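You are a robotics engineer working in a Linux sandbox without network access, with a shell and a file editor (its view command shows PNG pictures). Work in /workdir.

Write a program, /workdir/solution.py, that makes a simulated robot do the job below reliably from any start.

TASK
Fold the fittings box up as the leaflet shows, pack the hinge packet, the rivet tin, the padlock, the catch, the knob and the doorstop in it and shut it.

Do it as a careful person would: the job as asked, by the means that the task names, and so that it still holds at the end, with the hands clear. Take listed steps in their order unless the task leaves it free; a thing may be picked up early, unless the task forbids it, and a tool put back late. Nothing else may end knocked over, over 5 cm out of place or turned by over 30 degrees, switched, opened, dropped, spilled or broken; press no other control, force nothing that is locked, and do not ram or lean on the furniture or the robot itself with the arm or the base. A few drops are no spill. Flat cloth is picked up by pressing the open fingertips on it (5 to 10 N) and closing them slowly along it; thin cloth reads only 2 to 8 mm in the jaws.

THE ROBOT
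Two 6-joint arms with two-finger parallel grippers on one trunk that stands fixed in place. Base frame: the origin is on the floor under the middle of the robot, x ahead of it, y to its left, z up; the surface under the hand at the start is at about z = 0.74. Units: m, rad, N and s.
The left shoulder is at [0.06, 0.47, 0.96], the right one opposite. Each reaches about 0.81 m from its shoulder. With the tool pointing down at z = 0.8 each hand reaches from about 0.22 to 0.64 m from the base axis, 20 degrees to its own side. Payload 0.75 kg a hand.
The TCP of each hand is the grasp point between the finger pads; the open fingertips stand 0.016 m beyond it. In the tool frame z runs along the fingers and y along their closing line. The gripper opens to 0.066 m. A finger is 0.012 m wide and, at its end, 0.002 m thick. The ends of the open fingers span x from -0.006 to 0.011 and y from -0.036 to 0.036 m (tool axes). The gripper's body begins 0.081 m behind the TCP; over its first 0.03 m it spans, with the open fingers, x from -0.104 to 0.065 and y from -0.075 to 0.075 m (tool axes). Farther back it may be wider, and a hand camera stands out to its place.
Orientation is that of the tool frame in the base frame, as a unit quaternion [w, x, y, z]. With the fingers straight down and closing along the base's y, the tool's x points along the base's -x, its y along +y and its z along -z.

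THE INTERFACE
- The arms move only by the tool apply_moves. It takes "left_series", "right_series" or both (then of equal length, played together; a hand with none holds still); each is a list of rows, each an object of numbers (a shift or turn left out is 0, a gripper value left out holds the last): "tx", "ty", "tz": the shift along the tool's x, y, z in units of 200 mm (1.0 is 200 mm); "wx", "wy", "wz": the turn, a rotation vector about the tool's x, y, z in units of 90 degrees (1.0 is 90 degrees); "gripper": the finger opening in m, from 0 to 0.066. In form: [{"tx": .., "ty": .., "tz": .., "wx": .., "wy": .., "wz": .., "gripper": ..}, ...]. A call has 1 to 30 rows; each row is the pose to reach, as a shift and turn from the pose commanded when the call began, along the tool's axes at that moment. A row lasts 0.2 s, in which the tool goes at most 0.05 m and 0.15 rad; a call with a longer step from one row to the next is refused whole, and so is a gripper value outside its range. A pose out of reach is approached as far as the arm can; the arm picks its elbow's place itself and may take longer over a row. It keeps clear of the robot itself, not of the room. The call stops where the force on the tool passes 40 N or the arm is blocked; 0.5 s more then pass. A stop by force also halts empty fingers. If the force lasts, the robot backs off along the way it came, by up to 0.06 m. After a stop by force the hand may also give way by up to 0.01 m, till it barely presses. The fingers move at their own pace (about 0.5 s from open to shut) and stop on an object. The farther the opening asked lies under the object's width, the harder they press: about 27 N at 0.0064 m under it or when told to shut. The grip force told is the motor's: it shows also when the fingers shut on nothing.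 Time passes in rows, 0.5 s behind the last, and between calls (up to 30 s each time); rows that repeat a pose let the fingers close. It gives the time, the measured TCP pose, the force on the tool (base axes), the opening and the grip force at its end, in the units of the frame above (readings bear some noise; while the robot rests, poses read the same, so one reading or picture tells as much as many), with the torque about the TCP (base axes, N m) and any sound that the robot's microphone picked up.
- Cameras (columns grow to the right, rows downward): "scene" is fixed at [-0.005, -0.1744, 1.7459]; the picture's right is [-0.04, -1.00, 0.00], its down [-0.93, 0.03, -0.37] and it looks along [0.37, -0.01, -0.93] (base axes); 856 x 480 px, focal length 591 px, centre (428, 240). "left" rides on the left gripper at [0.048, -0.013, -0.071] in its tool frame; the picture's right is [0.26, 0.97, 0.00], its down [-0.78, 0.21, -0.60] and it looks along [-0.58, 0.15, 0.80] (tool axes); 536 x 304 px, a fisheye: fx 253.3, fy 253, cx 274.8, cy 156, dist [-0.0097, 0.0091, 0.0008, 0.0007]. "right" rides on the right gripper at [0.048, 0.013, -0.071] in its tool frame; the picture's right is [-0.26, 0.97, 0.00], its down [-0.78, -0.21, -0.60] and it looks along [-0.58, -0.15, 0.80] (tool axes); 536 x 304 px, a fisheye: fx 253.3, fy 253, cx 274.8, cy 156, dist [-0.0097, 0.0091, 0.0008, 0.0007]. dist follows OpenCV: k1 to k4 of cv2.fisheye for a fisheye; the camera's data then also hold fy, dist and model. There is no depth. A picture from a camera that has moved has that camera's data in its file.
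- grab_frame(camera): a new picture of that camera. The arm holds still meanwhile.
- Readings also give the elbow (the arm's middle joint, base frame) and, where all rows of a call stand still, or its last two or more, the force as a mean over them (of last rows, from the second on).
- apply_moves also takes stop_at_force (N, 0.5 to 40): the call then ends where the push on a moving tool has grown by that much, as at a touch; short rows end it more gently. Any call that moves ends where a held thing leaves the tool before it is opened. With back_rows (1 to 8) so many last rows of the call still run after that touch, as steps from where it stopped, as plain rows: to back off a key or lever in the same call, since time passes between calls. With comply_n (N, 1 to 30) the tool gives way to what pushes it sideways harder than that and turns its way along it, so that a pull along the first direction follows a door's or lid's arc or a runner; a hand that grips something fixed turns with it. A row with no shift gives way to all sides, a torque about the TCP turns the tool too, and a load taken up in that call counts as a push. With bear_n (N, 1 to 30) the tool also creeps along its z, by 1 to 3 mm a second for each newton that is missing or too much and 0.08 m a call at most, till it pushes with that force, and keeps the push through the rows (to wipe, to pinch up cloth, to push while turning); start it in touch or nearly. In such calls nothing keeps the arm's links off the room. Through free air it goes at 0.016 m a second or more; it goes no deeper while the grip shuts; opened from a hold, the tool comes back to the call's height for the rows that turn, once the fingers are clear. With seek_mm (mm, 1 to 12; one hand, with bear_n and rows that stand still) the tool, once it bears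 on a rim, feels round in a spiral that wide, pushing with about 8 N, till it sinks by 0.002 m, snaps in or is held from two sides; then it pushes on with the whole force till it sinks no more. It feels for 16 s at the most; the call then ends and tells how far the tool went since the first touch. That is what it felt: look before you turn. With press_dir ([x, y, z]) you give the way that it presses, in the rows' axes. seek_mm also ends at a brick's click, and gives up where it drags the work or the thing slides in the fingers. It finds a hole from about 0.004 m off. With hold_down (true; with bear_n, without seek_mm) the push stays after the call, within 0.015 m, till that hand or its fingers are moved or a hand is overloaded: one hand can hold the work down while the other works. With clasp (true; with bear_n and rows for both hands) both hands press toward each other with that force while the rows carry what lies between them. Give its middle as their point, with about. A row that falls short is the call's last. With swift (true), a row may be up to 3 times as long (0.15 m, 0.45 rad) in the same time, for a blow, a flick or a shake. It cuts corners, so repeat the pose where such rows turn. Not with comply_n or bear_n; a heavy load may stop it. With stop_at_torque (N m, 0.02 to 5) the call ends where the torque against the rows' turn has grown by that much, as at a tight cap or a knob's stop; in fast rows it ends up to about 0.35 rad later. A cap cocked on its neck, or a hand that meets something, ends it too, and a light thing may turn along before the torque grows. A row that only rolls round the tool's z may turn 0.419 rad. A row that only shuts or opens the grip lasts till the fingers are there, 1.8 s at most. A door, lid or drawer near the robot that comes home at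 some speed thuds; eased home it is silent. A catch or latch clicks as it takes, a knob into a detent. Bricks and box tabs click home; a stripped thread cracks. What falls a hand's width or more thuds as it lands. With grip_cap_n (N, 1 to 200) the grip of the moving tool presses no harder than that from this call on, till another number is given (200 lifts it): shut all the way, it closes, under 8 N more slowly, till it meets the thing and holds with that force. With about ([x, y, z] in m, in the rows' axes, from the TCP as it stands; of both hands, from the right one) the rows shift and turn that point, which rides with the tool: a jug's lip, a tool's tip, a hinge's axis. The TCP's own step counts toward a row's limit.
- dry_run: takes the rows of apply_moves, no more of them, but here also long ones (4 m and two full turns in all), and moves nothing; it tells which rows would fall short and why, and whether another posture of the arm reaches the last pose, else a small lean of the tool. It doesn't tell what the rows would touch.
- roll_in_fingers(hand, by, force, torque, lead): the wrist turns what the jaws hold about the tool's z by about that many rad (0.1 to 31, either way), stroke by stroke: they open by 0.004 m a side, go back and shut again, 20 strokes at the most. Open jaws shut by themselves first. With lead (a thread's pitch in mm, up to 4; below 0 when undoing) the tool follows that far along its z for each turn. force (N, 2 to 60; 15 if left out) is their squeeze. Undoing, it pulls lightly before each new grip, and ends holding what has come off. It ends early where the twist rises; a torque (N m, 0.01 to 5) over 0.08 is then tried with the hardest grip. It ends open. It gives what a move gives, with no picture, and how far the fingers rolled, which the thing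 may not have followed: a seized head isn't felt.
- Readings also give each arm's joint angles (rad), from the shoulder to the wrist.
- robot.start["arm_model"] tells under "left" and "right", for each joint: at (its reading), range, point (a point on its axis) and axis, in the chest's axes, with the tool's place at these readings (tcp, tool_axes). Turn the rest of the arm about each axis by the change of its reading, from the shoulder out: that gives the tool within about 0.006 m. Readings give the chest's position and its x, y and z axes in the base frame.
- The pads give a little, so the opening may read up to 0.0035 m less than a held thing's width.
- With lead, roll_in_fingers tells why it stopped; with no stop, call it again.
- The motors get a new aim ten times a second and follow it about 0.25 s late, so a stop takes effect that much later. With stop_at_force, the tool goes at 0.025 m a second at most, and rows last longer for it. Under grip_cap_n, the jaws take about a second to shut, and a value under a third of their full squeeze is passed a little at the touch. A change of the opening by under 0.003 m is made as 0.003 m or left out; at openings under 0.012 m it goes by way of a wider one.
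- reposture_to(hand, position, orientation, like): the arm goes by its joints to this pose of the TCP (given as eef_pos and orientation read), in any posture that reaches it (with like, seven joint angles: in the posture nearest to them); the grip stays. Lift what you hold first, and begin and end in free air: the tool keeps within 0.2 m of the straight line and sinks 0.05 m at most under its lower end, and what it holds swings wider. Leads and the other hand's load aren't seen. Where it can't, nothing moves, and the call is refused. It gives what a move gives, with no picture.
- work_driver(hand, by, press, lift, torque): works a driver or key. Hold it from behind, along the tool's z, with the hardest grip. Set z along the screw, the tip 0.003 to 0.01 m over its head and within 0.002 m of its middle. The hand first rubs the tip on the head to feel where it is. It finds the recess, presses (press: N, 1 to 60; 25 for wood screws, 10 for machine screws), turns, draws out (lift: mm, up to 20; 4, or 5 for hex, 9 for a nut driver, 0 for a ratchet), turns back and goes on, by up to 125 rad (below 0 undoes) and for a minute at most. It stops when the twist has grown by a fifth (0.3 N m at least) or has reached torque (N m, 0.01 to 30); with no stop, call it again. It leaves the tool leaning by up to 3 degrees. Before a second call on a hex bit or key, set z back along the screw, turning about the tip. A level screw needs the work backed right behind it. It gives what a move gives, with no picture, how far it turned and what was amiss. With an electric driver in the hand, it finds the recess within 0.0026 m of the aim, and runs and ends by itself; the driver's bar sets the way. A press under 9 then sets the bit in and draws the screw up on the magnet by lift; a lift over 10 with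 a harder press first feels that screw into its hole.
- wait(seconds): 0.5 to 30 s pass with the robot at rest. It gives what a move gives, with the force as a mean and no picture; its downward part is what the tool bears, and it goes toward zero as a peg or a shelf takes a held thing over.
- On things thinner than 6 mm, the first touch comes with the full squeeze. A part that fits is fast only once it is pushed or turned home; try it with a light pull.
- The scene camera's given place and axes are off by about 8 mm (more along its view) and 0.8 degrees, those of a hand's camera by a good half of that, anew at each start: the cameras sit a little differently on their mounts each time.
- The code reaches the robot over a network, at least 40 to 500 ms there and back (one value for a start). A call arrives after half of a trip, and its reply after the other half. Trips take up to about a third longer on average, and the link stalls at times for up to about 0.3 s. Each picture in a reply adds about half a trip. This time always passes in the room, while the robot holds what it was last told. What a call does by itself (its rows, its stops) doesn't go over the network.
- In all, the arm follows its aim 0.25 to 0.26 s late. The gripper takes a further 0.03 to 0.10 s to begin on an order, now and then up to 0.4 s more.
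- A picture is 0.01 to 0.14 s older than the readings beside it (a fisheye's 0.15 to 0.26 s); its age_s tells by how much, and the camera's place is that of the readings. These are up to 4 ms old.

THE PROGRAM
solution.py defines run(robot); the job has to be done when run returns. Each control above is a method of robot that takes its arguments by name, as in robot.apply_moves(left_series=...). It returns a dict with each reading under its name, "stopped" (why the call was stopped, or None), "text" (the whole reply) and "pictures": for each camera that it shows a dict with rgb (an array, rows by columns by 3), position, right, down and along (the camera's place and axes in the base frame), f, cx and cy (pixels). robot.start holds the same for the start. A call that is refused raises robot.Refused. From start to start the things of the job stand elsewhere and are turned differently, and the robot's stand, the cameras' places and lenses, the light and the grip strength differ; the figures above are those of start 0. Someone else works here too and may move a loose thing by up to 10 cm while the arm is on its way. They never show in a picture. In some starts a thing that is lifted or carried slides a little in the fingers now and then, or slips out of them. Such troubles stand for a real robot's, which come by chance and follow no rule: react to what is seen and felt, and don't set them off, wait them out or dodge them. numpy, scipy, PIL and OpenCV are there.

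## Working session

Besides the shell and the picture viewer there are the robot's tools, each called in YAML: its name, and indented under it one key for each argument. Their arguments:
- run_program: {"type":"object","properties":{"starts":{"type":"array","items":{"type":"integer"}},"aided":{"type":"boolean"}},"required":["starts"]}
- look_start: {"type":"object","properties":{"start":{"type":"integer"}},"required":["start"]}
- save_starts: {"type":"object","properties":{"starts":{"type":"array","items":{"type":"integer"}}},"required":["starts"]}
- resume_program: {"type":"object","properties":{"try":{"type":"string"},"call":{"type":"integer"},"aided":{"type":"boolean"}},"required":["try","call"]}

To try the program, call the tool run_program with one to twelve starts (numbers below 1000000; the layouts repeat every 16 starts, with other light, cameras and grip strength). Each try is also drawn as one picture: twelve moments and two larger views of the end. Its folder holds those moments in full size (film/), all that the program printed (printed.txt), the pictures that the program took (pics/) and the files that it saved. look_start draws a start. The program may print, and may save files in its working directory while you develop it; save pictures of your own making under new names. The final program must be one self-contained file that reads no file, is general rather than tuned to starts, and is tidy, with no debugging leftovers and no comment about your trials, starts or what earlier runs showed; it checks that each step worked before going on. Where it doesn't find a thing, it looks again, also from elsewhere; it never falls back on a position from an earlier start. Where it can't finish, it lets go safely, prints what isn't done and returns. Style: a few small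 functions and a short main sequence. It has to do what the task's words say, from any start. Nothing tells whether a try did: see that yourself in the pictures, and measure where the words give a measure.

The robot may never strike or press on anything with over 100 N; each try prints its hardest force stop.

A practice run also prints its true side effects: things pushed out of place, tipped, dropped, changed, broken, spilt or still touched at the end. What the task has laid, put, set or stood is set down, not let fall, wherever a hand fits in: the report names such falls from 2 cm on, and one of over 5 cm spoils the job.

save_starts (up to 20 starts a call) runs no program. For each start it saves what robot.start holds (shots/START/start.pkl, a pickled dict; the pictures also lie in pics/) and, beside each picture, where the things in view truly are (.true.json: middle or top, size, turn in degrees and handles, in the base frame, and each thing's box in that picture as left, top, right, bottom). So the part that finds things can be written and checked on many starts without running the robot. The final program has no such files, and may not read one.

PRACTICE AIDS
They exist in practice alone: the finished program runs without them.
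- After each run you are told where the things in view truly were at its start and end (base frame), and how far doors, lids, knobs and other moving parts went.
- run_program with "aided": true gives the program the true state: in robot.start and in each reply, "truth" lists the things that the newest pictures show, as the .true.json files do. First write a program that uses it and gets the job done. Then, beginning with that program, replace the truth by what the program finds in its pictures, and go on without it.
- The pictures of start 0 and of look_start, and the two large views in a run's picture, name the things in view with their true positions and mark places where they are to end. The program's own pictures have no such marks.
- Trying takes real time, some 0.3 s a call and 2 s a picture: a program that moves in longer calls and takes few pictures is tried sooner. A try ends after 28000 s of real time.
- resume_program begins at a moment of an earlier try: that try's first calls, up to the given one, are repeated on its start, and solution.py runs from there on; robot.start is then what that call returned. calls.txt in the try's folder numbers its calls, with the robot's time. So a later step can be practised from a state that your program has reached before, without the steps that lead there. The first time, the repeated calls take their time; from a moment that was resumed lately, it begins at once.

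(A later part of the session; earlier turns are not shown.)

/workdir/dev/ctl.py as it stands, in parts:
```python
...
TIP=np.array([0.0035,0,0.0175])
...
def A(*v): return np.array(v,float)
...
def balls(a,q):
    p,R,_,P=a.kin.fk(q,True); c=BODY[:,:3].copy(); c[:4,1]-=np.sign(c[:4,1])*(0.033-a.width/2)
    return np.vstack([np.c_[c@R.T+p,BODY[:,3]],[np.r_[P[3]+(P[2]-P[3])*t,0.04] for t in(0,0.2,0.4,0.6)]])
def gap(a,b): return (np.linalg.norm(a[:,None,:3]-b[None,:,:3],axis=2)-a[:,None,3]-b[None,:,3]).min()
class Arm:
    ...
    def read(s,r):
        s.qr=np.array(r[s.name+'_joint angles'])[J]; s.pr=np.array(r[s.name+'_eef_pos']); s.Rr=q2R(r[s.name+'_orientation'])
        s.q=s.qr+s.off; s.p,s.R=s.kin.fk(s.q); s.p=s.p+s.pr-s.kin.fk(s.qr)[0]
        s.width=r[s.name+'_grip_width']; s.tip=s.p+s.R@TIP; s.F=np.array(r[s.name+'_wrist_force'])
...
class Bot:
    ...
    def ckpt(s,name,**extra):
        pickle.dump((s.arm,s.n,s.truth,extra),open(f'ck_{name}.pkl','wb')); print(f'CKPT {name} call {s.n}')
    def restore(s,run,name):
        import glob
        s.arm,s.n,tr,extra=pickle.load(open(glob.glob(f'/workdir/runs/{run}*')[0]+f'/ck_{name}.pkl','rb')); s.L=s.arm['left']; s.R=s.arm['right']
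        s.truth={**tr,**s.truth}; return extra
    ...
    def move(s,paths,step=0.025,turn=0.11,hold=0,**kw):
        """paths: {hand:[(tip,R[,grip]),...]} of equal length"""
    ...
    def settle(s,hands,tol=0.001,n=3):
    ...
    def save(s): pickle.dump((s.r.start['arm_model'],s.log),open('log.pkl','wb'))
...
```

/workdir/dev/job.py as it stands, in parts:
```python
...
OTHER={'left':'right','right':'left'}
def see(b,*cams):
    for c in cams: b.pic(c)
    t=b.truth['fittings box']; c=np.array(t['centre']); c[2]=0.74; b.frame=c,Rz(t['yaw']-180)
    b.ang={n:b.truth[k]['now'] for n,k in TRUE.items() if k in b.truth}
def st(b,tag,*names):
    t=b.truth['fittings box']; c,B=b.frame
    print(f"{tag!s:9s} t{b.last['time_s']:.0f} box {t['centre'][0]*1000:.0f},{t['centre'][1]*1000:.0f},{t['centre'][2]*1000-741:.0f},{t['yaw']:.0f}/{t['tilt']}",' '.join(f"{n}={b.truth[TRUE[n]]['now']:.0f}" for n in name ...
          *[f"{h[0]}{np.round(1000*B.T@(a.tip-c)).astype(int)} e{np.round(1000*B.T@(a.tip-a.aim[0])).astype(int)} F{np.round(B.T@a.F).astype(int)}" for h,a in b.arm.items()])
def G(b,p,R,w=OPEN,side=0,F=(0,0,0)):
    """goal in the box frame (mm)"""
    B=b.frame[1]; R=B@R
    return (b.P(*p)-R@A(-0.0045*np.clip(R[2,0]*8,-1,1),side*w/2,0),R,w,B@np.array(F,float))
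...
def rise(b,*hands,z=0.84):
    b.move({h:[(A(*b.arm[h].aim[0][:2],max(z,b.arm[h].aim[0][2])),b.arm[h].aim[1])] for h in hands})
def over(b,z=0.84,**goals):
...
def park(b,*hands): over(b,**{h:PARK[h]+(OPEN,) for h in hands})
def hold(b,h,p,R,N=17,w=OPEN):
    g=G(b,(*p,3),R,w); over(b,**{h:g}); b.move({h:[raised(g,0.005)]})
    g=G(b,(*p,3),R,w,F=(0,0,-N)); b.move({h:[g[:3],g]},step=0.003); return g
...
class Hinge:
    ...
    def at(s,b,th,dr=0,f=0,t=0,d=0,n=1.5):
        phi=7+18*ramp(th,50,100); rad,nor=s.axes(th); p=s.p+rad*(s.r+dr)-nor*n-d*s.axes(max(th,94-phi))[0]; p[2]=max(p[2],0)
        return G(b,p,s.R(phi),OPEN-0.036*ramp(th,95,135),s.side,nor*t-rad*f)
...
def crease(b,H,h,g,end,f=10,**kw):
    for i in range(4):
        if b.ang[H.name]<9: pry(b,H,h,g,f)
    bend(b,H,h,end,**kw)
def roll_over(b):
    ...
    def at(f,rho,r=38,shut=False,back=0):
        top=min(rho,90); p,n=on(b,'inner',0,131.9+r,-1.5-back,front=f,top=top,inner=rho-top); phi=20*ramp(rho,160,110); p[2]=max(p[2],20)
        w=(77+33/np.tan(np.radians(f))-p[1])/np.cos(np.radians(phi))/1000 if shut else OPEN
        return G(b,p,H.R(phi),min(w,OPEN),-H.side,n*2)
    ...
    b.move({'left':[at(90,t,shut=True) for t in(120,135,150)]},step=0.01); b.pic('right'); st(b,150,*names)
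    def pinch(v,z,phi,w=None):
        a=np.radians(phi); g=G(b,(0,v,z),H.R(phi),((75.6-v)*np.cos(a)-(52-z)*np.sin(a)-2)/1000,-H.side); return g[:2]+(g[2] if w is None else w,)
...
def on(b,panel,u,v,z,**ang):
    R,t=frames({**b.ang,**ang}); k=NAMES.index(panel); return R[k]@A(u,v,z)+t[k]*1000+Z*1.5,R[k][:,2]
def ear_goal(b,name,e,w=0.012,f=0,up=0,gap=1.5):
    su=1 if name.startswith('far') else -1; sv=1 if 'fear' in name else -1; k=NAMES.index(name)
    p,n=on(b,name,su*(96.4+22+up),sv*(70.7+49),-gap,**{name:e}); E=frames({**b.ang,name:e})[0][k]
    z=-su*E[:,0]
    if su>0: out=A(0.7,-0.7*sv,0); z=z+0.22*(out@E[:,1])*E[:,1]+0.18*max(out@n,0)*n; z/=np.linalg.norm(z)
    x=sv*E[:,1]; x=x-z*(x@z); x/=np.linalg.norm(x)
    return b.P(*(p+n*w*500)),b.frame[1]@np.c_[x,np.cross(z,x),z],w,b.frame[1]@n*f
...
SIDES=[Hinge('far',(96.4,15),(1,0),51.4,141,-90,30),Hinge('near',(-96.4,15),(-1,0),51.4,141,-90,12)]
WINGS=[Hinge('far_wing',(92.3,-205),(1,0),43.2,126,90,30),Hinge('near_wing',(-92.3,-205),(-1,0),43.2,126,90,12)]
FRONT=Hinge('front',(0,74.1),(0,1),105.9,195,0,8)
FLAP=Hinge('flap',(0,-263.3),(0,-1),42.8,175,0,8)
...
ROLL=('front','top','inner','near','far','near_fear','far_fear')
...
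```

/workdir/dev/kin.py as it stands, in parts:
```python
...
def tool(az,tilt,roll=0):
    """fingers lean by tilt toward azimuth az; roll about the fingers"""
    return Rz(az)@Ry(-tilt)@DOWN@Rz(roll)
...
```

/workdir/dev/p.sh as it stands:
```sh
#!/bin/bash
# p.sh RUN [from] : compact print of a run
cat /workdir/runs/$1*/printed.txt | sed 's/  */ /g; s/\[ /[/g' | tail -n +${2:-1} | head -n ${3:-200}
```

resume_program:
  try: "041_start3"
  call: 179
  aided: true

```text
start 3: the program ran to its end; ended at 291 s after 13 calls; force stops 0; side effects: order box is still touched; picture: runs/043_start3/film.png
truly, at the start (base frame, m): fittings box middle [0.431, 0.046, 0.741], turned 175.0 degrees; hinge packet middle [0.342, -0.304, 0.75], turned -164.0 degrees; fittings box inside top [0.431, 0.045, 0.743], turned 175.0 degrees; rivet tin middle [0.45, -0.361, 0.75], turned 37.0 degrees; padlock middle [0.686, -0.288, 0.748], turned 63.0 degrees; catch middle [0.304, 0.286, 0.748], turned -53.0 degrees; knob middle [0.542, 0.375, 0.752], turned 35.0 degrees; doorstop middle [0.468, 0.294, 0.751], turned -63.0 degrees; fittings box right front ear middle [0.318, 0.157, 0.741], turned to -0.0 degrees (shut 90.0, open 0.0); fittings box inner wall middle [0.445, 0.203, 0.741], turned to -0.0 degrees (shut 90.0, open 0.0); fittings box wall top middle [0.442, 0.174, 0.741], turned to -0.0 degrees (shut 90.0, open 0.0); fittings box front wall middle [0.44, 0.146, 0.741], turned to -0.0 degrees (shut 90.0, open 0.0); fittings box right lid wing middle [0.302, -0.14, 0.741], turned to 0.0 degrees (shut 90.0, open 0.0); fittings box lid middle [0.413, -0.147, 0.741], turned to 0.0 degrees (shut 90.0, open 0.0); fittings box right back ear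 middle [0.3, -0.041, 0.741], turned to 0.0 degrees (shut 90.0, open 0.0); fittings box right side middle [0.309, 0.058, 0.741], turned to 0.0 degrees (shut 90.0, open 0.0)
truly, at the end (base frame, m): fittings box middle [0.397, 0.074, 0.741], turned -178.0 degrees; hinge packet middle [0.342, -0.304, 0.75], turned -164.0 degrees; fittings box inside top [0.397, 0.072, 0.743], turned -178.0 degrees; rivet tin middle [0.45, -0.361, 0.75], turned 37.0 degrees; padlock middle [0.686, -0.288, 0.748], turned 63.0 degrees; catch middle [0.304, 0.286, 0.748], turned -53.0 degrees; knob middle [0.542, 0.375, 0.752], turned 35.0 degrees; doorstop middle [0.468, 0.294, 0.751], turned -63.0 degrees; fittings box back wall middle [0.399, -0.026, 0.742], turned to 0.3 degrees (shut 90.0, open 0.0); fittings box wall top middle [0.395, 0.145, 0.793], turned to 79.9 degrees (shut 90.0, open 0.0); fittings box inner wall middle [0.395, 0.141, 0.769], turned to 99.1 degrees (shut 90.0, open 0.0); fittings box front wall middle [0.395, 0.148, 0.767], turned to 89.5 degrees (shut 90.0, open 0.0); fittings box left back ear middle [0.497, -0.023, 0.767], turned to -0.5 degrees (shut 90.0, open 0.0); fittings box right back ear middle [0.299, -0.028, 0.767], turned to -5.6 degrees (shut 90.0, open 0.0); fittings box left front ear middle [0.462, 0.147, 0.768], turned to 89.6 degrees (shut 90.0, open 0.0); fittings box left side middle [0.494, 0.076, 0.767], turned to 88.8 degrees (shut 90.0, open 0.0)
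truly, parts that move: fittings box right front ear turns from 90 (shut) to 0 (open) degrees: -0 at the start, -0 to -0 on the way, -0 at the end; fittings box inner wall turns from 90 (shut) to 0 (open) degrees: -0 at the start, -0 to 109 on the way, 99.1 at the end; fittings box wall top turns from 90 (shut) to 0 (open) degrees: -0 at the start, -0 to 80.4 on the way, 79.9 at the end; fittings box front wall turns from 90 (shut) to 0 (open) degrees: -0 at the start, -0 to 90 on the way, 89.5 at the end; fittings box right lid wing turns from 90 (shut) to 0 (open) degrees: 0 at the start, 0 to 0 on the way, 0 at the end; fittings box lid turns from 90 (shut) to 0 (open) degrees: 0 at the start, 0 to 0 on the way, 0 at the end; fittings box right back ear turns from 90 (shut) to 0 (open) degrees: 0 at the start, -5.6 to 0 on the way, -5.6 at the end; fittings box right side turns from 90 (shut) to 0 (open) degrees: 0 at the start, 0 to 0 on the way, 0 at the end
low       t278 box 397,74,0,-178/0 front=90 top=70 inner=108 l[ 6 71 25] e[1 1 1] F[-7  7  1] r[ -1 -55   3] e[-2 -6 -2] F[ 1  1 27]
shut      t280 box 397,74,0,-178/0 front=90 top=71 inner=109 l[ 6 70 25] e[1 0 1] F[-6  8  2] r[ -1 -55   3] e[-2 -6 -2] F[ 1  0 27]
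0.0083
cap       t282 box 397,74,0,-178/0 front=90 top=72 inner=108 l[ 6 70 25] e[1 0 1] F[-7  8  2] r[ -1 -55   3] e[-2 -6 -2] F[ 0  0 27]
0.009 8.6
   !! heard: click, click
20        t284 box 397,74,0,-178/0 front=90 top=80 inner=100 l[ 4 70 18] e[-1  0 -2] F[ 5 -5  9] r[ -1 -55   3] e[-2 -6 -2] F[ 1  1 26]
0.0092 5.7
16        t286 box 397,74,0,-178/0 front=90 top=80 inner=100 l[ 3 70 14] e[-2  0 -3] F[ 3 -3  9] r[ -1 -55   3] e[-2 -6 -2] F[ 1  1 27]
0.0092 5.8
12        t287 box 397,74,0,-178/0 front=90 top=80 inner=100 l[ 2 70  9] e[-2  0 -3] F[ 3 -3 10] r[ -1 -55   3] e[-2 -6 -2] F[ 0  0 27]
0.0092 5.6
open      t289 box 397,74,0,-178/0 front=90 top=80 inner=99 l[ 6 68 15] e[ 2 -2  2] F[ 2 -3 -6] r[ -1 -55   3] e[-2 -6 -2] F[ 0  1 27]
0.025
rest      t290 box 397,74,0,-178/0 front=90 top=80 inner=99 l[  6  68 101] e[ 2 -2  1] F[ 0 -1 -6] r[ -1 -55   3] e[-2 -6 -2] F[ 0  1 26]
CKPT rolled call 192
```

```bash
cd /workdir && python3 - <<'E'
s=open('dev/job.py').read()
i=s.index("    def pinch(v,z,phi,w=None):"); j=s.index('def on(')
s=s[:i]+'''    b.move({'left':[G(b,(0,76,10),H.R(0),0.034,H.side)]},step=0.005); st(b,'low',*names)
    b.move({'left':[G(b,(0,76,10),H.R(0),w,H.side) for w in(0.030,0.026,0.022,0.018,0.014,0.010)]+[G(b,(0,71,10),H.R(0),0)]},hold=5); st(b,'shut',*names); print(b.L.width)
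    b.move({'left':[G(b,(0,71,10),H.R(0),0.016)]},hold=2); b.move({'left':[G(b,(0,71,26),H.R(0),0.016)]},step=0.006)
    b.move({'left':[G(b,(0,71,26),H.R(0),0)]},hold=5); st(b,'shut',*names); print(b.L.width)
    b.move({'left':[G(b,(0,71,26),H.R(0),0)]},hold=3,grip_cap_n=8)
    b.move({'left':[G(b,(0,71,16),H.R(0),0,F=(0,0,-8))]},hold=2,step=0.002); st(b,'slid',*names)
    b.move({'left':[G(b,(0,71,16),H.R(0),0)]},hold=4,grip_cap_n=200); st(b,'held',*names)
def carry(b,x,y,yaw=180):
    a=b.L; c,B=b.frame; T=Rz(yaw-180)@B.T; tip=A(x,y,0.74)+T@(a.aim[0]-c); R=T@a.aim[1]
    b.move({'left':[(a.aim[0]+Z*0.004,a.aim[1]),(tip+Z*0.004,R)]},step=0.012,turn=0.05); b.settle(['left']); b.move({'left':[(tip,R)]}); see(b,'left'); st(b,'carried',*ROLL[:3])
def let_go(b,h):
    b.move({h:[b.arm[h].aim+(0.03,)]},hold=2); rise(b,h)
'''+s[j:]
open('dev/job.py','w').write(s)
E
cat > solution.py <<'E'
import sys; sys.path.insert(0,'/workdir/dev')
from job import *
def run(robot):
    b=Bot(robot); b.__dict__.update(b.restore('035','pre')); g=b.g
    roll_over(b)
    b.move({'right':[g[:3]]}); park(b,'right'); see(b,'left'); carry(b,0.395,0.115); let_go(b,'left'); see(b,'left')
    R=tool(-90,15)
    over(b,left=G(b,(0,68,65),R,0.02)); b.move({'left':[G(b,(0,68,60),R,0.02)]}); b.settle(['left']); see(b,'left')
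    b.move({'left':[G(b,(0,68,53),R,0.02),G(b,(0,68,53),R,0.02,F=(0,0,-12))]},hold=2,step=0.003); st(b,'press',*ROLL); rise(b,'left'); see(b,'left'); st(b,'rest',*ROLL)
    b.ckpt('rolled',frame=b.frame,ang=b.ang,g=g)
    g=hold(b,'left',(0,-178),HL,w=0.04); see(b,'left')
    for H in WINGS:
        b.ang[H.name]=0; crease(b,H,'right',g,150)
    b.ckpt('wings',frame=b.frame,ang=b.ang,g=g)
    b.ang['flap']=0; crease(b,FLAP,'right',g,125)
    b.ckpt('flap',frame=b.frame,ang=b.ang,g=g)
    b.save()
E
```

```text
(no output)
```

resume_program:
  try: "035_start3"
  call: 151
  aided: true

```text
start 3: the program crashed; ended at 411 s after 127 calls; force stops 1, the hardest at 40 N; side effects: order box lid is still touched; order box flap is still touched; picture: runs/044_start3/film.png
truly, at the start (base frame, m): fittings box middle [0.431, 0.046, 0.741], turned 175.0 degrees; hinge packet middle [0.342, -0.304, 0.75], turned -164.0 degrees; fittings box inside top [0.431, 0.045, 0.743], turned 175.0 degrees; rivet tin middle [0.45, -0.361, 0.75], turned 37.0 degrees; padlock middle [0.686, -0.288, 0.748], turned 63.0 degrees; catch middle [0.304, 0.286, 0.748], turned -53.0 degrees; knob middle [0.542, 0.375, 0.752], turned 35.0 degrees; doorstop middle [0.468, 0.294, 0.751], turned -63.0 degrees; fittings box right front ear middle [0.318, 0.157, 0.741], turned to -0.0 degrees (shut 90.0, open 0.0); fittings box inner wall middle [0.445, 0.203, 0.741], turned to -0.0 degrees (shut 90.0, open 0.0); fittings box wall top middle [0.442, 0.174, 0.741], turned to -0.0 degrees (shut 90.0, open 0.0); fittings box front wall middle [0.44, 0.146, 0.741], turned to -0.0 degrees (shut 90.0, open 0.0); fittings box right lid wing middle [0.302, -0.14, 0.741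], turned to 0.0 degrees (shut 90.0, open 0.0); fittings box lid middle [0.413, -0.147, 0.741], turned to 0.0 degrees (shut 90.0, open 0.0); fittings box right back ear middle [0.3, -0.041, 0.741], turned to 0.0 degrees (shut 90.0, open 0.0); fittings box right side middle [0.309, 0.058, 0.741], turned to 0.0 degrees (shut 90.0, open 0.0)
truly, at the end (base frame, m): fittings box middle [0.369, 0.16, 0.741], turned -174.0 degrees; hinge packet middle [0.342, -0.304, 0.75], turned -164.0 degrees; rivet tin middle [0.45, -0.361, 0.75], turned 37.0 degrees; padlock middle [0.686, -0.288, 0.748], turned 63.0 degrees; knob middle [0.542, 0.375, 0.752], turned 35.0 degrees; doorstop middle [0.468, 0.294, 0.751], turned -63.0 degrees; fittings box lid flap middle [0.398, -0.113, 0.767], turned to 51.5 degrees (shut 90.0, open 0.0); fittings box lid middle [0.39, -0.033, 0.746], turned to 3.4 degrees (shut 90.0, open 0.0); fittings box right lid wing middle [0.296, -0.045, 0.765], turned to 81.9 degrees (shut 90.0, open 0.0); fittings box left lid wing middle [0.483, -0.025, 0.765], turned to 84.0 degrees (shut 90.0, open 0.0); fittings box back wall middle [0.38, 0.061, 0.742], turned to 0.0 degrees (shut 90.0, open 0.0); fittings box left back ear middle [0.476, 0.072, 0.767], turned to -0.5 degrees (shut 90.0, open 0.0); fittings box right back ear middle [0.28, 0.051, 0.767], turned to -5.6 degrees (shut 90.0, open 0.0); fittings box right side middle [0.272, 0.15, 0.767], turned to 88.8 degrees (shut 90.0, open 0.0); fittings box left side middle [0.465, 0.17, 0.767], turned to 88.8 degrees (shut 90.0, open 0.0); fittings box inner wall middle [0.362, 0.227, 0.768], turned to 96.5 degrees (shut 90.0, open 0.0)
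truly, parts that move: fittings box right front ear turns from 90 (shut) to 0 (open) degrees: -0 at the start, -0 to 96.6 on the way, 89.6 at the end; fittings box inner wall turns from 90 (shut) to 0 (open) degrees: -0 at the start, -0 to 109.8 on the way, 96.5 at the end; fittings box wall top turns from 90 (shut) to 0 (open) degrees: -0 at the start, -0 to 96.2 on the way, 82.6 at the end; fittings box front wall turns from 90 (shut) to 0 (open) degrees: -0 at the start, -0 to 90 on the way, 89.5 at the end; fittings box right lid wing turns from 90 (shut) to 0 (open) degrees: 0 at the start, 0 to 150.9 on the way, 81.9 at the end; fittings box lid turns from 90 (shut) to 0 (open) degrees: 0 at the start, -0.4 to 3.4 on the way, 3.4 at the end; fittings box right back ear turns from 90 (shut) to 0 (open) degrees: 0 at the start, -5.6 to 0 on the way, -5.6 at the end; fittings box right side turns from 90 (shut) to 0 (open) degrees: 0 at the start, 0 to 88.8 on the way, 88.8 at the end
3  2  1] F[ 2  4 10] r[   5 -260   29] e[ 1  4 -4] F[ -1 -12 -14]
   near -34 call 260
set       t391 box 383,134,1,-179/0 flap=8 l[  -3 -191    6] e[-3  3  0] F[ 1 -3 15] r[   4 -281   43] e[2 0 1] F[ 7  8 -7]
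   near -11 call 262
   near -4 call 263
   near -15 call 264
   near -6 call 265
   near -4 call 266
   near -12 call 267
   near -5 call 269
in        t400 box 381,137,1,-178/0 flap=10 l[  -2 -190    7] e[-2  4  1] F[ 1  6 12] r[   4 -267    7] e[-1  6  2] F[ -6 -17   4]
   near -30 call 271
pried     t402 box 378,141,1,-177/0 flap=36 l[  -3 -191    6] e[-2  3  1] F[-1  4 11] r[   1 -257   27] e[-4  7 -6] F[  4  -6 -15]
   near -36 call 272
set       t403 box 378,142,1,-177/0 flap=14 l[  -5 -198    6] e[-3  4  0] F[ 3 -7 15] r[  -3 -287   39] e[-3 -3 -3] F[ 8  8 -8]
   near -20 call 274
   near -42 call 275
bent      t408 box 372,151,1,-176/0 flap=67 l[  -7 -196    6] e[-5  5  1] F[ 1 -3 19] r[  -7 -239   18] e[-11  -8 -17] F[-1 -6 -2]
   near -24 call 276
   near -28 call 277
   near -29 call 278
   !! stops so far: 1, the hardest at 40 N
   !! stopped in row 1 (right hand): the force on the tool passed its limit at 40 N (the readings are from after the stop) (hand on the other arm); the commanded pose is now the measured one
Traceback (most recent call last):
  File "solution.py", line 15, in run
    b.ang['flap']=0; crease(b,FLAP,'right',g,125)
                     ~~~~~~^^^^^^^^^^^^^^^^^^^^^^
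  File "/workdir/dev/job.py", line 71, in crease
    bend(b,H,h,end,**kw)
    ~~~~^^^^^^^^^^^^^^^^
  File "/workdir/dev/job.py", line 66, in bend
    b.move({h:[H.at(b,t,f=150/H.r*ramp(t,80,40),t=spring(H.L,t,H.r-d),d=d) for t in T]},step=0.015); st(b,'bent',H.name,*show); b.settle([h],tol=0.002); b.wait(dwell); st(b,'bent',H.name,*show)
                                                                                                                                ~~~~~~~~^^^^^^^^^^^^^^^
  File "/workdir/dev/ctl.py", line 130, in settle
    s.play(seq,tag='settle')
    ~~~~~~^^^^^^^^^^^^^^^^^^
  File "/workdir/dev/ctl.py", line 118, in play
    if r['stopped'] or 'out of reach' in r['text']: s.save(); raise RuntimeError('stopped')
                                                              ^^^^^^^^^^^^^^^^^^^^^^^^^^^^^
RuntimeError: stopped
```

```bash
cd /workdir && dev/p.sh 044 1 75; python3 dev/mos.py 044 left 3 0.9
```

```text
85 t243 box 398,73,0,-179/0 front=79 top=68 inner=5 near_fear=97 far_fear=96 l[4 81 60] e[0 0 0] F[-6 7 6] r[0 -55 3] e[-1 -6 -2] F[1 1 26]
112 t244 box 398,73,0,-179/0 front=83 top=92 inner=10 near_fear=96 far_fear=97 l[4 72 40] e[0 -2 1] F[-5 5 6] r[0 -55 3] e[-1 -6 -2] F[1 1 26]
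112 t246 box 398,73,0,-179/0 front=81 top=83 inner=32 near_fear=89 far_fear=90 l[8 58 35] e[4 4 2] F[-6 7 11] r[0 -55 3] e[-1 -6 -2] F[1 2 26]
 !! stopped in row 3 (left hand): the held thing left the tool; the commanded pose is now the measured one
150 t249 box 398,74,0,-179/0 front=88 top=94 inner=51 near_fear=90 far_fear=90 l[7 61 22] e[2 -1 2] F[-3 2 0] r[0 -54 4] e[-1 -6 -2] F[-6 -6 21]
 near -5 call 160
low t250 box 398,74,0,-179/0 front=89 top=96 inner=49 near_fear=90 far_fear=90 l[11 59 19] e[6 0 9] F[-9 12 6] r[0 -54 3] e[-1 -6 -2] F[-5 -6 22]
shut t253 box 399,73,1,-179/1 front=89 top=82 inner=84 near_fear=90 far_fear=90 l[12 66 21] e[7 -5 10] F[7 -7 -5] r[1 -54 3] e[-1 -6 -2] F[-5 -7 24]
0.0165
 !! stopped in row 3 (left hand): the held thing left the tool; the commanded pose is now the measured one
shut t260 box 396,75,1,-178/0 front=90 top=73 inner=99 near_fear=90 far_fear=90 l[8 71 34] e[4 0 7] F[6 -5 -1] r[-1 -53 3] e[-2 -5 -2] F[7 8 17]
0.0112
slid t264 box 396,75,0,-178/0 front=89 top=73 inner=98 near_fear=90 far_fear=90 l[8 70 23] e[4 -1 7] F[1 0 14] r[-1 -54 3] e[-2 -5 -2] F[6 7 16]
held t265 box 397,74,1,-179/0 front=90 top=70 inner=110 near_fear=90 far_fear=90 l[9 71 24] e[5 0 7] F[0 2 -2] r[-1 -54 3] e[-2 -6 -2] F[5 5 18]
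carried t278 box 389,117,1,180/0 front=90 top=72 inner=109 l[11 71 23] e[1 0 6] F[-2 0 22] r[-59 -538 244] e[0 -1 4] F[7 1 0]
 !! heard: click, click
press t291 box 389,118,3,180/2 front=90 top=82 inner=97 near=89 far=89 near_fear=90 far_fear=90 l[0 64 54] e[0 0 0] F[5 -3 18] r[-60 -540 244] e[-1 -2 4] F[4 1 -1]
rest t292 box 386,122,1,-180/0 front=90 top=83 inner=96 near=89 far=89 near_fear=90 far_fear=90 l[3 60 102] e[0 0 2] F[0 -1 -7] r[-57 -544 244] e[-1 -2 4] F[4 1 0]
CKPT rolled call 190
in t308 box 387,122,1,179/0 far_wing=1 l[-3 -182 6] e[-3 1 0] F[-9 3 17] r[98 -206 6] e[-5 -5 0] F[26 10 -8]
pried t310 box 388,121,1,179/0 far_wing=13 l[-5 -183 6] e[-5 0 0] F[-9 3 17] r[55 -185 29] e[-38 16 -5] F[7 6 -2]
set t312 box 388,122,1,179/0 far_wing=13 l[-4 -182 6] e[-5 0 0] F[-2 -1 18] r[107 -199 46] e[0 0 2] F[-14 -8 3]
bent t318 box 388,122,1,179/0 far_wing=163 l[-4 -181 6] e[-5 0 0] F[1 -3 17] r[46 -202 18] e[-10 -1 -8] F[4 3 6]
bent t326 box 387,122,1,179/0 far_wing=130 l[-4 -181 6] e[-5 0 0] F[0 -3 19] r[59 -202 29] e[4 -1 3] F[4 3 -4]
rest t330 box 387,122,1,179/0 far_wing=84 l[-3 -181 6] e[-5 0 0] F[1 -4 18] r[73 -198 101] e[1 3 8] F[1 1 -6]
in t342 box 389,125,1,179/0 near_wing=3 l[-1 -179 5] e[-4 3 0] F[11 -8 18] r[-103 -200 5] e[0 0 0] F[-14 -8 1]
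pried t344 box 390,126,1,179/0 near_wing=66 l[0 -178 5] e[-3 4 0] F[4 -2 18] r[-78 -201 40] e[16 -1 6] F[-5 2 -5]
 near -7 call 227
set t346 box 390,126,1,179/0 near_wing=31 l[-3 -182 5] e[-2 4 0] F[-3 6 19] r[-109 -202 45] e[-1 2 3] F[4 10 -7]
 near -13 call 231
bent t351 box 390,126,1,180/0 near_wing=151 l[0 -182 6] e[0 4 0] F[-3 5 16] r[-50 -204 23] e[4 -4 -2] F[-5 -7 8]
bent t360 box 391,126,1,180/0 near_wing=142 l[0 -182 6] e[0 4 0] F[-3 3 16] r[-55 -201 25] e[-1 -1 1] F[2 4 -2]
 near -4 call 235
 near -15 call 236
rest t363 box 391,126,1,180/0 near_wing=82 l[-4 -182 6] e[1 4 0] F[-1 -1 16] r[-71 -197 102] e[4 2 8] F[1 0 -7]
CKPT wings call 237
 near -9 call 238
 near -9 call 242
 near -4 call 243
 near -4 call 244
 near -6 call 245
in t377 box 387,128,1,-180/0 flap=0 l[-6 -184 7] e[-1 1 1] F[0 5 10] r[-7 -241 12] e[-12 32 7] F[-5 -4 2]
 near -26 call 249
pried t379 box 386,127,0,-180/0 flap=0 l[-8 -187 7] e[-3 -1 1] F[6 -6 8] r[-12 -244 26] e[-17 20 -7] F[1 -2 -18]
 near -34 call 250
set t380 box 385,129,1,-180/0 flap=0 l[-4 -187 6] e[-5 1 0] F[1 -5 14] r[12 -280 42] e[1 -1 0] F[8 8 -6]
 near -9 call 252
 near -14 call 254
 near -4 call 257
in t388 box 384,131,1,-179/0 flap=1 l[-3 -187 6] e[-4 1 1] F[7 -2 8] r[9 -269 7] e[5 4 2] F[-6 -17 2]
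 near -28 call 259
pried t390 box 383,133,1,-179/0 flap=8 l[-2 -186 6] e[-3 2 1] F[2 4 10] r[5 -260 29] e[1 4 -4] F[-1 -12 -14]
 near -34 call 260
set t391 box 383,134,1,-179/0 flap=8 l[-3 -191 6] e[-3 3 0] F[1 -3 15] r[4 -281 43] e[2 0 1] F[7 8 -7]
 near -11 call 262
 near -4 call 263
 near -15 call 264
 near -6 call 265
 near -4 call 266
 near -12 call 267
 near -5 call 269
in t400 box 381,137,1,-178/0 flap=10 l[-2 -190 7] e[-2 4 1] F[1 6 12] r[4 -267 7] e[-1 6 2] F[-6 -17 4]
 near -30 call 271
pried t402 box 378,141,1,-177/0 flap=36 l[-3 -191 6] e[-2 3 1] F[-1 4 11] r[1 -257 27] e[-4 7 -6] F[4 -6 -15]
 near -36 call 272
set t403 box 378,142,1,-177/0 flap=14 l[-5 -198 6] e[-3 4 0] F[3 -7 15] r[-3 -287 39] e[-3 -3 -3] F[8 8 -8]
 near -20 call 274
 near -42 call 275
bent t408 box 372,151,1,-176/0 flap=67 l[-7 -196 6] e[-5 5 1] F[1 -3 19] r[-7 -239 18] e[-11 -8 -17] F[-1 -6 -2]
 near -24 call 276
 near -28 call 277
 near -29 call 278
 !! stops so far: 1, the hardest at 40 N
 !! stopped in row 1 (right hand): the force on the tool passed its limit at 40 N (the readings are from after the stop) (hand on the other arm); the commanded pose is now the measured one
Traceback (most recent call last):
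```

```bash
cd /workdir && cat > tmp/t1.py <<'E'
import sys; sys.path.insert(0,'/workdir/dev')
from job import *
class AA: pass
def arm(h,w):
    a=AA(); a.kin=Kin(h); a.width=w; return a
L,Rr=arm('left',0.04),arm('right',0.066)
class B: 
    frame=A(0.395,0.115,0.74),np.eye(3)
    def P(s,u,v,z): return s.frame[0]+A(u,v,z)/1000
b=B()
for hu,hv,lean,az in((0,-178,35,-90),(0,-160,35,-90),(0,-160,45,-90),(0,-170,45,-90),(0,-170,52,-90),(0,-160,52,-90),(40,-165,45,-90),(-40,-165,45,-90)):
  R=tool(az,lean); ql,e=L.kin.ik(b.P(hu,hv,3)-R@TIP,R); o=[]
  for H in WINGS+[FLAP]:
    m=[]
    for th in(0,40,70,100,125,150):
        g=H.at(b,th,d=14*(th>30)); Rr.width=g[2]; q,e2=Rr.kin.ik(g[0]-g[1]@TIP,g[1]); m.append(round(1000*gap(balls(L,ql),balls(Rr,q))))
    o.append(m)
  print(hu,hv,lean,np.round(ql,2),round(e,3),o)
E
python3 tmp/t1.py; python3 dev/mos.py 044 right 3 0.9
```

```text
0 -178 35 [ 0.89  0.95  1.2   0.68  0.61 -1.18] 0 [[37, 34, 21, 18, 29, 31], [19, 8, 6, 5, 12, 7], [0, -13, -16, -10, -7, -13]]
0 -160 35 [ 0.87  0.91  1.29  0.74  0.59 -1.26] 0 [[52, 48, 34, 32, 41, 46], [28, 21, 18, 16, 24, 20], [17, 5, 1, 7, 10, 4]]
0 -160 45 [ 0.83  0.9   1.41  1.22  0.54 -1.74] 0 [[57, 56, 53, 52, 59, 56], [43, 41, 35, 34, 43, 40], [41, 29, 26, 30, 35, 29]]
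0 -170 45 [ 0.84  0.92  1.36  1.18  0.53 -1.69] 0 [[48, 47, 45, 43, 51, 48], [37, 32, 27, 26, 36, 32], [31, 19, 16, 20, 25, 19]]
0 -170 52 [ 0.82  0.93  1.42  1.51  0.57 -2.03] 0 [[51, 51, 58, 57, 58, 51], [43, 43, 40, 39, 47, 44], [47, 35, 34, 36, 43, 36]]
0 -160 52 [ 0.8   0.91  1.46  1.54  0.58 -2.07] 0 [[60, 60, 66, 66, 66, 60], [51, 45, 45, 48, 52, 46], [56, 45, 44, 46, 52, 46]]
40 -165 45 [ 0.78  0.99  1.21  1.06  0.61 -1.6 ] 0 [[27, 20, 23, 33, 29, 23], [68, 63, 57, 57, 64, 61], [47, 36, 34, 35, 42, 36]]
-40 -165 45 [ 0.9   0.84  1.53  1.36  0.47 -1.85] 0 [[77, 73, 70, 70, 72, 70], [12, 2, 2, 12, 8, 3], [41, 29, 27, 33, 35, 30]]
```

View /workdir/runs/044_start3/film.png

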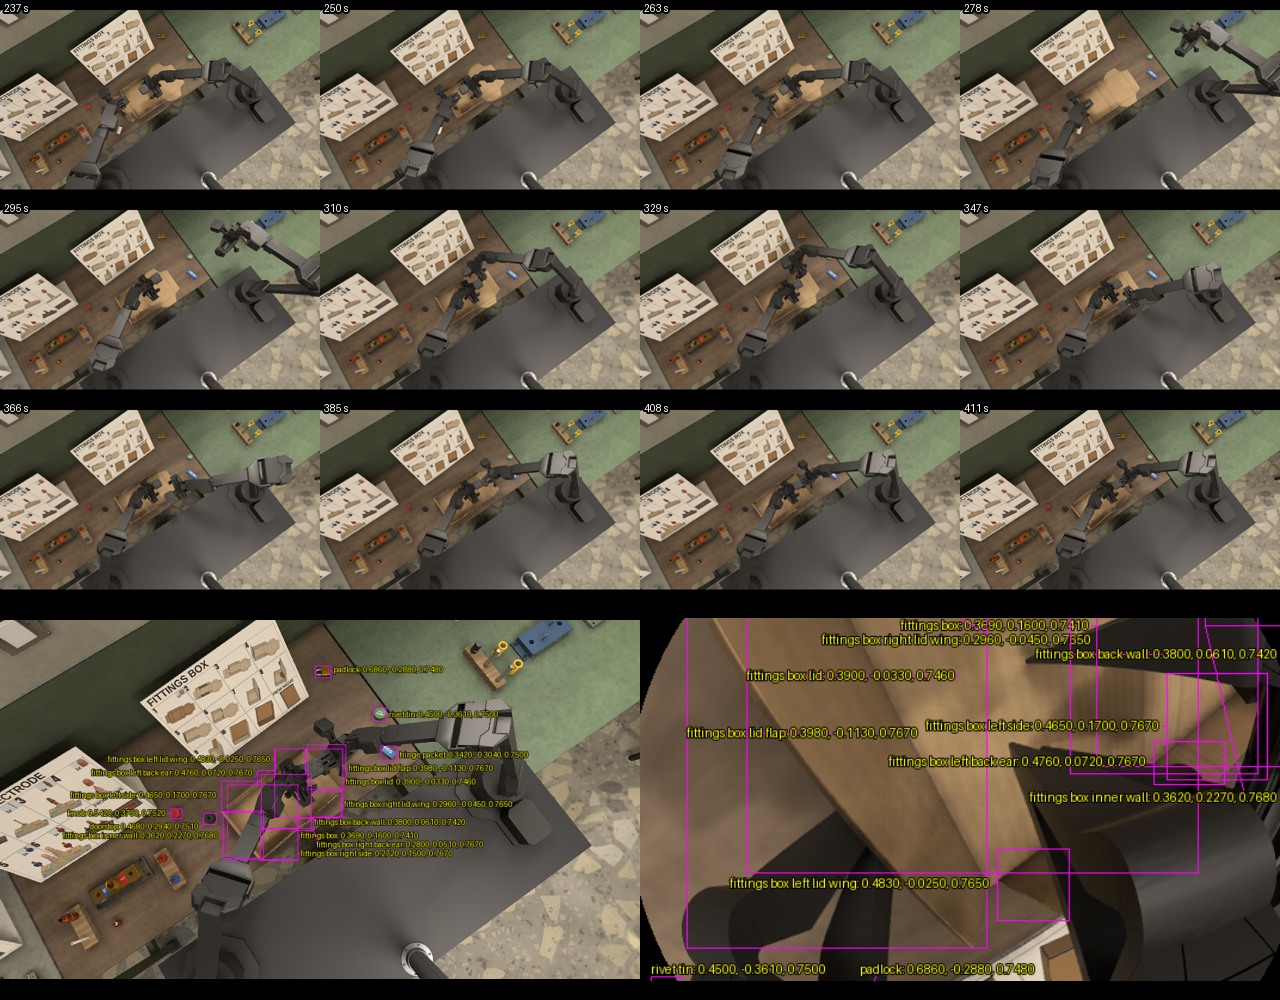

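```bash
cd /workdir && cat > tmp/t1.py <<'E'
import sys; sys.path.insert(0,'/workdir/dev')
from job import *
class AA: pass
def arm(h,w):
    a=AA(); a.kin=Kin(h); a.width=w; return a
L,Rr=arm('left',0.009),arm('right',0.012)
class B: 
    ang=dict(near=89,far=89)
    def P(s,u,v,z): return s.frame[0]+A(u,v,z)/1000
b=B()
def marg(k,g):
    q,e=k.ik(g[0]-g[1]@TIP,g[1]); w=np.linalg.norm(g[0]-g[1]@TIP-g[1][:,2]*HAND-k.S)
    return q,w
for x,y in((0.39,-0.01),(0.39,0.02),(0.37,0.02),(0.37,0.04),(0.36,0.05)):
  b.frame=A(x,y,0.74),np.eye(3); g=G(b,(0,71,22),FRONT.R(0)); ql,w=marg(L.kin,g); print(x,y,'left',np.round(ql,2),round(w,3))
  for n in('near_bear','far_bear'):
    Q=[];W=[];GP=[]
    for e in range(0,151,15):
        q,w=marg(Rr.kin,ear_goal(b,n,e)); Q.append(q); W.append(w); GP.append(gap(balls(L,ql),balls(Rr,q)))
    Q=np.array(Q); print('  ',n,np.round(Q.min(0),2),np.round(Q.max(0),2),round(max(W),3),round(min(GP)*1000))
E
python3 tmp/t1.py
```

```text
0.39 -0.01 left [ 0.93  0.78  1.33 -0.14  0.96  1.  ] 0.512
   near_bear [ 0.94  0.52  1.41 -0.02  0.79 -3.13] [ 1.05  0.73  1.82 -0.02  0.99 -0.58] 0.498 -17
   far_bear [ 0.63  0.71  1.   -0.01  0.77 -1.02] [0.82 0.94 1.46 0.16 1.03 1.84] 0.558 -7
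0.39 0.02 left [ 0.89  0.71  1.46 -0.14  0.88  0.97] 0.489
   near_bear [ 0.97  0.58  1.25 -0.02  0.84 -3.1 ] [ 1.08  0.81  1.71 -0.02  1.07 -0.55] 0.524 -17
   far_bear [ 0.67  0.77  0.79 -0.02  0.82 -0.96] [0.86 1.05 1.34 0.15 1.14 1.88] 0.58 -7
0.37 0.02 left [ 0.92  0.68  1.53 -0.15  0.86  1.01] 0.476
   near_bear [ 1.01  0.56  1.31 -0.02  0.82 -3.07] [ 1.11  0.78  1.76 -0.02  1.04 -0.51] 0.515 -17
   far_bear [ 0.7   0.73  0.92 -0.03  0.78 -0.95] [0.88 0.98 1.42 0.15 1.07 1.91] 0.567 -7
0.37 0.04 left [ 0.9   0.63  1.61 -0.15  0.81  0.99] 0.46
   near_bear [ 1.03  0.6   1.19 -0.02  0.86 -3.05] [ 1.13  0.84  1.67 -0.02  1.1  -0.48] 0.533 -17
   far_bear [ 0.73  0.77  0.76 -0.03  0.83 -0.91] [0.91 1.06 1.34 0.14 1.15 1.93] 0.582 -7
0.36 0.05 left [ 0.9   0.6   1.68 -0.16  0.78  1.01] 0.446
   near_bear [ 1.06  0.61  1.16 -0.02  0.87 -3.03] [ 1.15  0.86  1.65 -0.02  1.12 -0.45] 0.538 -17
   far_bear [ 0.75  0.78  0.74 -0.04  0.83 -0.88] [0.93 1.07 1.33 0.14 1.16 1.96] 0.584 -7
```

```bash
cd /workdir && cat > tmp/t1.py <<'E'
import sys; sys.path.insert(0,'/workdir/dev')
from job import *
class AA: pass
def arm(h,w):
    a=AA(); a.kin=Kin(h); a.width=w; return a
ARM={'left':arm('left',0.04),'right':arm('right',0.04)}
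class B: 
    ang=dict(near=82,far=82)
    def P(s,u,v,z): return s.frame[0]+A(u,v,z)/1000
b=B()
def sol(h,g):
    k=ARM[h].kin; q,e=k.ik(g[0]-g[1]@TIP,g[1]); w=np.linalg.norm(g[0]-g[1]@TIP-g[1][:,2]*HAND-k.S); ARM[h].width=g[2]
    return q,w,balls(ARM[h],q)
def chk(name,h,gs,hg):
    qo,wo,bo=sol(OTHER[h],hg); S=[sol(h,g) for g in gs]; Q=np.array([s[0] for s in S])
    return f"{name}: q2<{Q[:,1].max():.2f} q5>{Q[:,4].min():.2f} |q4|<{abs(Q[:,3]).max():.1f} |q6|<{abs(Q[:,5]).max():.2f} w{max(s[1] for s in S):.3f} gap{min(gap(s[2],bo) for s in S)*1000:.0f}"
for x,y in((0.40,0.06),(0.40,0.08),(0.40,0.10),(0.40,0.12),(0.38,0.10),(0.37,0.08)):
  b.frame=A(x,y,0.74),np.eye(3); print(x,y)
  hr=G(b,(0,-58,3),tool(90,45)); hl=G(b,(0,-165,3),tool(-90,45),0.04)
  print('   holders',np.round(sol('right',hr)[0],2),np.round(sol('left',hl)[0],2),round(sol('left',hl)[1],3))
  for H in SIDES: print('  ',chk(H.name,'left',[H.at(b,t,d=14*(t>30)) for t in range(0,145,12)],hr))
  for n in('near_fear','far_fear'): print('  ',chk(n,'left',[ear_goal(b,n,e) for e in range(0,141,14)],hr))
  print('  ',chk('front','left',[FRONT.at(b,t,d=14*(t>30)) for t in range(0,91,15)],hr))
  for H in WINGS+[FLAP]: print('  ',chk(H.name,'right',[H.at(b,t,d=14*(t>30)) for t in range(0,161,16)],hl))
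E
python3 tmp/t1.py
```

```text
0.4 0.06
   holders [ 0.76  0.83  1.55  1.31  0.56 -1.9 ] [ 0.9   1.05  1.07  0.95  0.57 -1.38] 0.549
   far: q2<1.04 q5>1.01 |q4|<0.7 |q6|<1.27 w0.565 gap72
   near: q2<0.56 q5>0.42 |q4|<0.7 |q6|<0.56 w0.418 gap47
   near_fear: q2<0.59 q5>0.61 |q4|<0.2 |q6|<2.89 w0.445 gap37
   far_fear: q2<0.89 q5>0.89 |q4|<0.2 |q6|<1.52 w0.545 gap41
   front: q2<0.53 q5>0.51 |q4|<0.3 |q6|<0.70 w0.436 gap51
   far_wing: q2<0.90 q5>0.93 |q4|<0.7 |q6|<1.48 w0.530 gap44
   near_wing: q2<0.46 q5>0.27 |q4|<1.0 |q6|<0.75 w0.366 gap26
   flap: q2<0.52 q5>0.39 |q4|<0.8 |q6|<0.65 w0.401 gap17
0.4 0.08
   holders [ 0.79  0.86  1.47  1.25  0.55 -1.81] [ 0.87  0.99  1.19  1.03  0.56 -1.49] 0.534
   far: q2<1.00 q5>0.99 |q4|<0.7 |q6|<1.33 w0.555 gap72
   near: q2<0.53 q5>0.38 |q4|<0.7 |q6|<0.60 w0.401 gap47
   near_fear: q2<0.55 q5>0.58 |q4|<0.2 |q6|<2.91 w0.428 gap37
   far_fear: q2<0.84 q5>0.86 |q4|<0.2 |q6|<1.49 w0.533 gap41
   front: q2<0.51 q5>0.49 |q4|<0.3 |q6|<0.66 w0.423 gap51
   far_wing: q2<0.93 q5>0.94 |q4|<0.7 |q6|<1.43 w0.539 gap44
   near_wing: q2<0.49 q5>0.31 |q4|<0.9 |q6|<0.69 w0.382 gap26
   flap: q2<0.55 q5>0.40 |q4|<0.7 |q6|<0.70 w0.413 gap17
0.4 0.1
   holders [ 0.82  0.9   1.39  1.19  0.55 -1.72] [ 0.85  0.95  1.29  1.11  0.55 -1.6 ] 0.518
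   far: q2<0.96 q5>0.98 |q4|<0.7 |q6|<1.38 w0.545 gap72
   near: q2<0.49 q5>0.35 |q4|<0.8 |q6|<0.64 w0.384 gap47
   near_fear: q2<0.51 q5>0.54 |q4|<0.2 |q6|<2.93 w0.412 gap37
   far_fear: q2<0.80 q5>0.84 |q4|<0.2 |q6|<1.45 w0.520 gap41
   front: q2<0.48 q5>0.47 |q4|<0.3 |q6|<0.61 w0.411 gap51
   far_wing: q2<0.96 q5>0.95 |q4|<0.7 |q6|<1.38 w0.548 gap44
   near_wing: q2<0.52 q5>0.34 |q4|<0.8 |q6|<0.65 w0.398 gap26
   flap: q2<0.58 q5>0.40 |q4|<0.7 |q6|<0.74 w0.427 gap17
0.4 0.12
   holders [ 0.85  0.94  1.3   1.12  0.55 -1.62] [ 0.82  0.91  1.38  1.18  0.55 -1.7 ] 0.504
   far: q2<0.93 q5>0.97 |q4|<0.7 |q6|<1.44 w0.536 gap72
   near: q2<0.46 q5>0.31 |q4|<0.9 |q6|<0.69 w0.368 gap47
   near_fear: q2<0.47 q5>0.51 |q4|<0.2 |q6|<2.95 w0.396 gap37
   far_fear: q2<0.77 q5>0.82 |q4|<0.2 |q6|<1.41 w0.509 gap41
   front: q2<0.46 q5>0.45 |q4|<0.4 |q6|<0.56 w0.400 gap51
   far_wing: q2<1.00 q5>0.96 |q4|<0.7 |q6|<1.32 w0.558 gap44
   near_wing: q2<0.56 q5>0.38 |q4|<0.8 |q6|<0.61 w0.414 gap26
   flap: q2<0.61 q5>0.41 |q4|<0.6 |q6|<0.78 w0.440 gap17
0.38 0.1
   holders [ 0.85  0.87  1.47  1.27  0.51 -1.78] [ 0.88  0.91  1.37  1.18  0.51 -1.66] 0.506
   far: q2<0.90 q5>0.92 |q4|<0.7 |q6|<1.42 w0.528 gap72
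   near: q2<0.47 q5>0.35 |q4|<0.9 |q6|<0.58 w0.374 gap47
   near_fear: q2<0.48 q5>0.53 |q4|<0.2 |q6|<2.88 w0.401 gap37
   far_fear: q2<0.75 q5>0.80 |q4|<0.2 |q6|<1.47 w0.504 gap41
   front: q2<0.45 q5>0.43 |q4|<0.3 |q6|<0.65 w0.396 gap51
   far_wing: q2<0.91 q5>0.89 |q4|<0.7 |q6|<1.41 w0.531 gap44
   near_wing: q2<0.50 q5>0.35 |q4|<0.9 |q6|<0.59 w0.387 gap26
   flap: q2<0.54 q5>0.36 |q4|<0.7 |q6|<0.78 w0.412 gap17
0.37 0.08
   holders [ 0.84  0.81  1.58  1.37  0.5  -1.91] [ 0.92  0.94  1.31  1.13  0.49 -1.57] 0.515
   far: q2<0.91 q5>0.91 |q4|<0.7 |q6|<1.38 w0.529 gap72
   near: q2<0.50 q5>0.39 |q4|<0.8 |q6|<0.51 w0.386 gap47
   near_fear: q2<0.51 q5>0.55 |q4|<0.2 |q6|<2.83 w0.413 gap37
   far_fear: q2<0.76 q5>0.80 |q4|<0.2 |q6|<1.51 w0.509 gap41
   front: q2<0.46 q5>0.43 |q4|<0.3 |q6|<0.72 w0.401 gap51
   far_wing: q2<0.85 q5>0.86 |q4|<0.7 |q6|<1.48 w0.512 gap44
   near_wing: q2<0.46 q5>0.32 |q4|<1.0 |q6|<0.60 w0.365 gap26
   flap: q2<0.50 q5>0.34 |q4|<0.8 |q6|<0.76 w0.391 gap17
```

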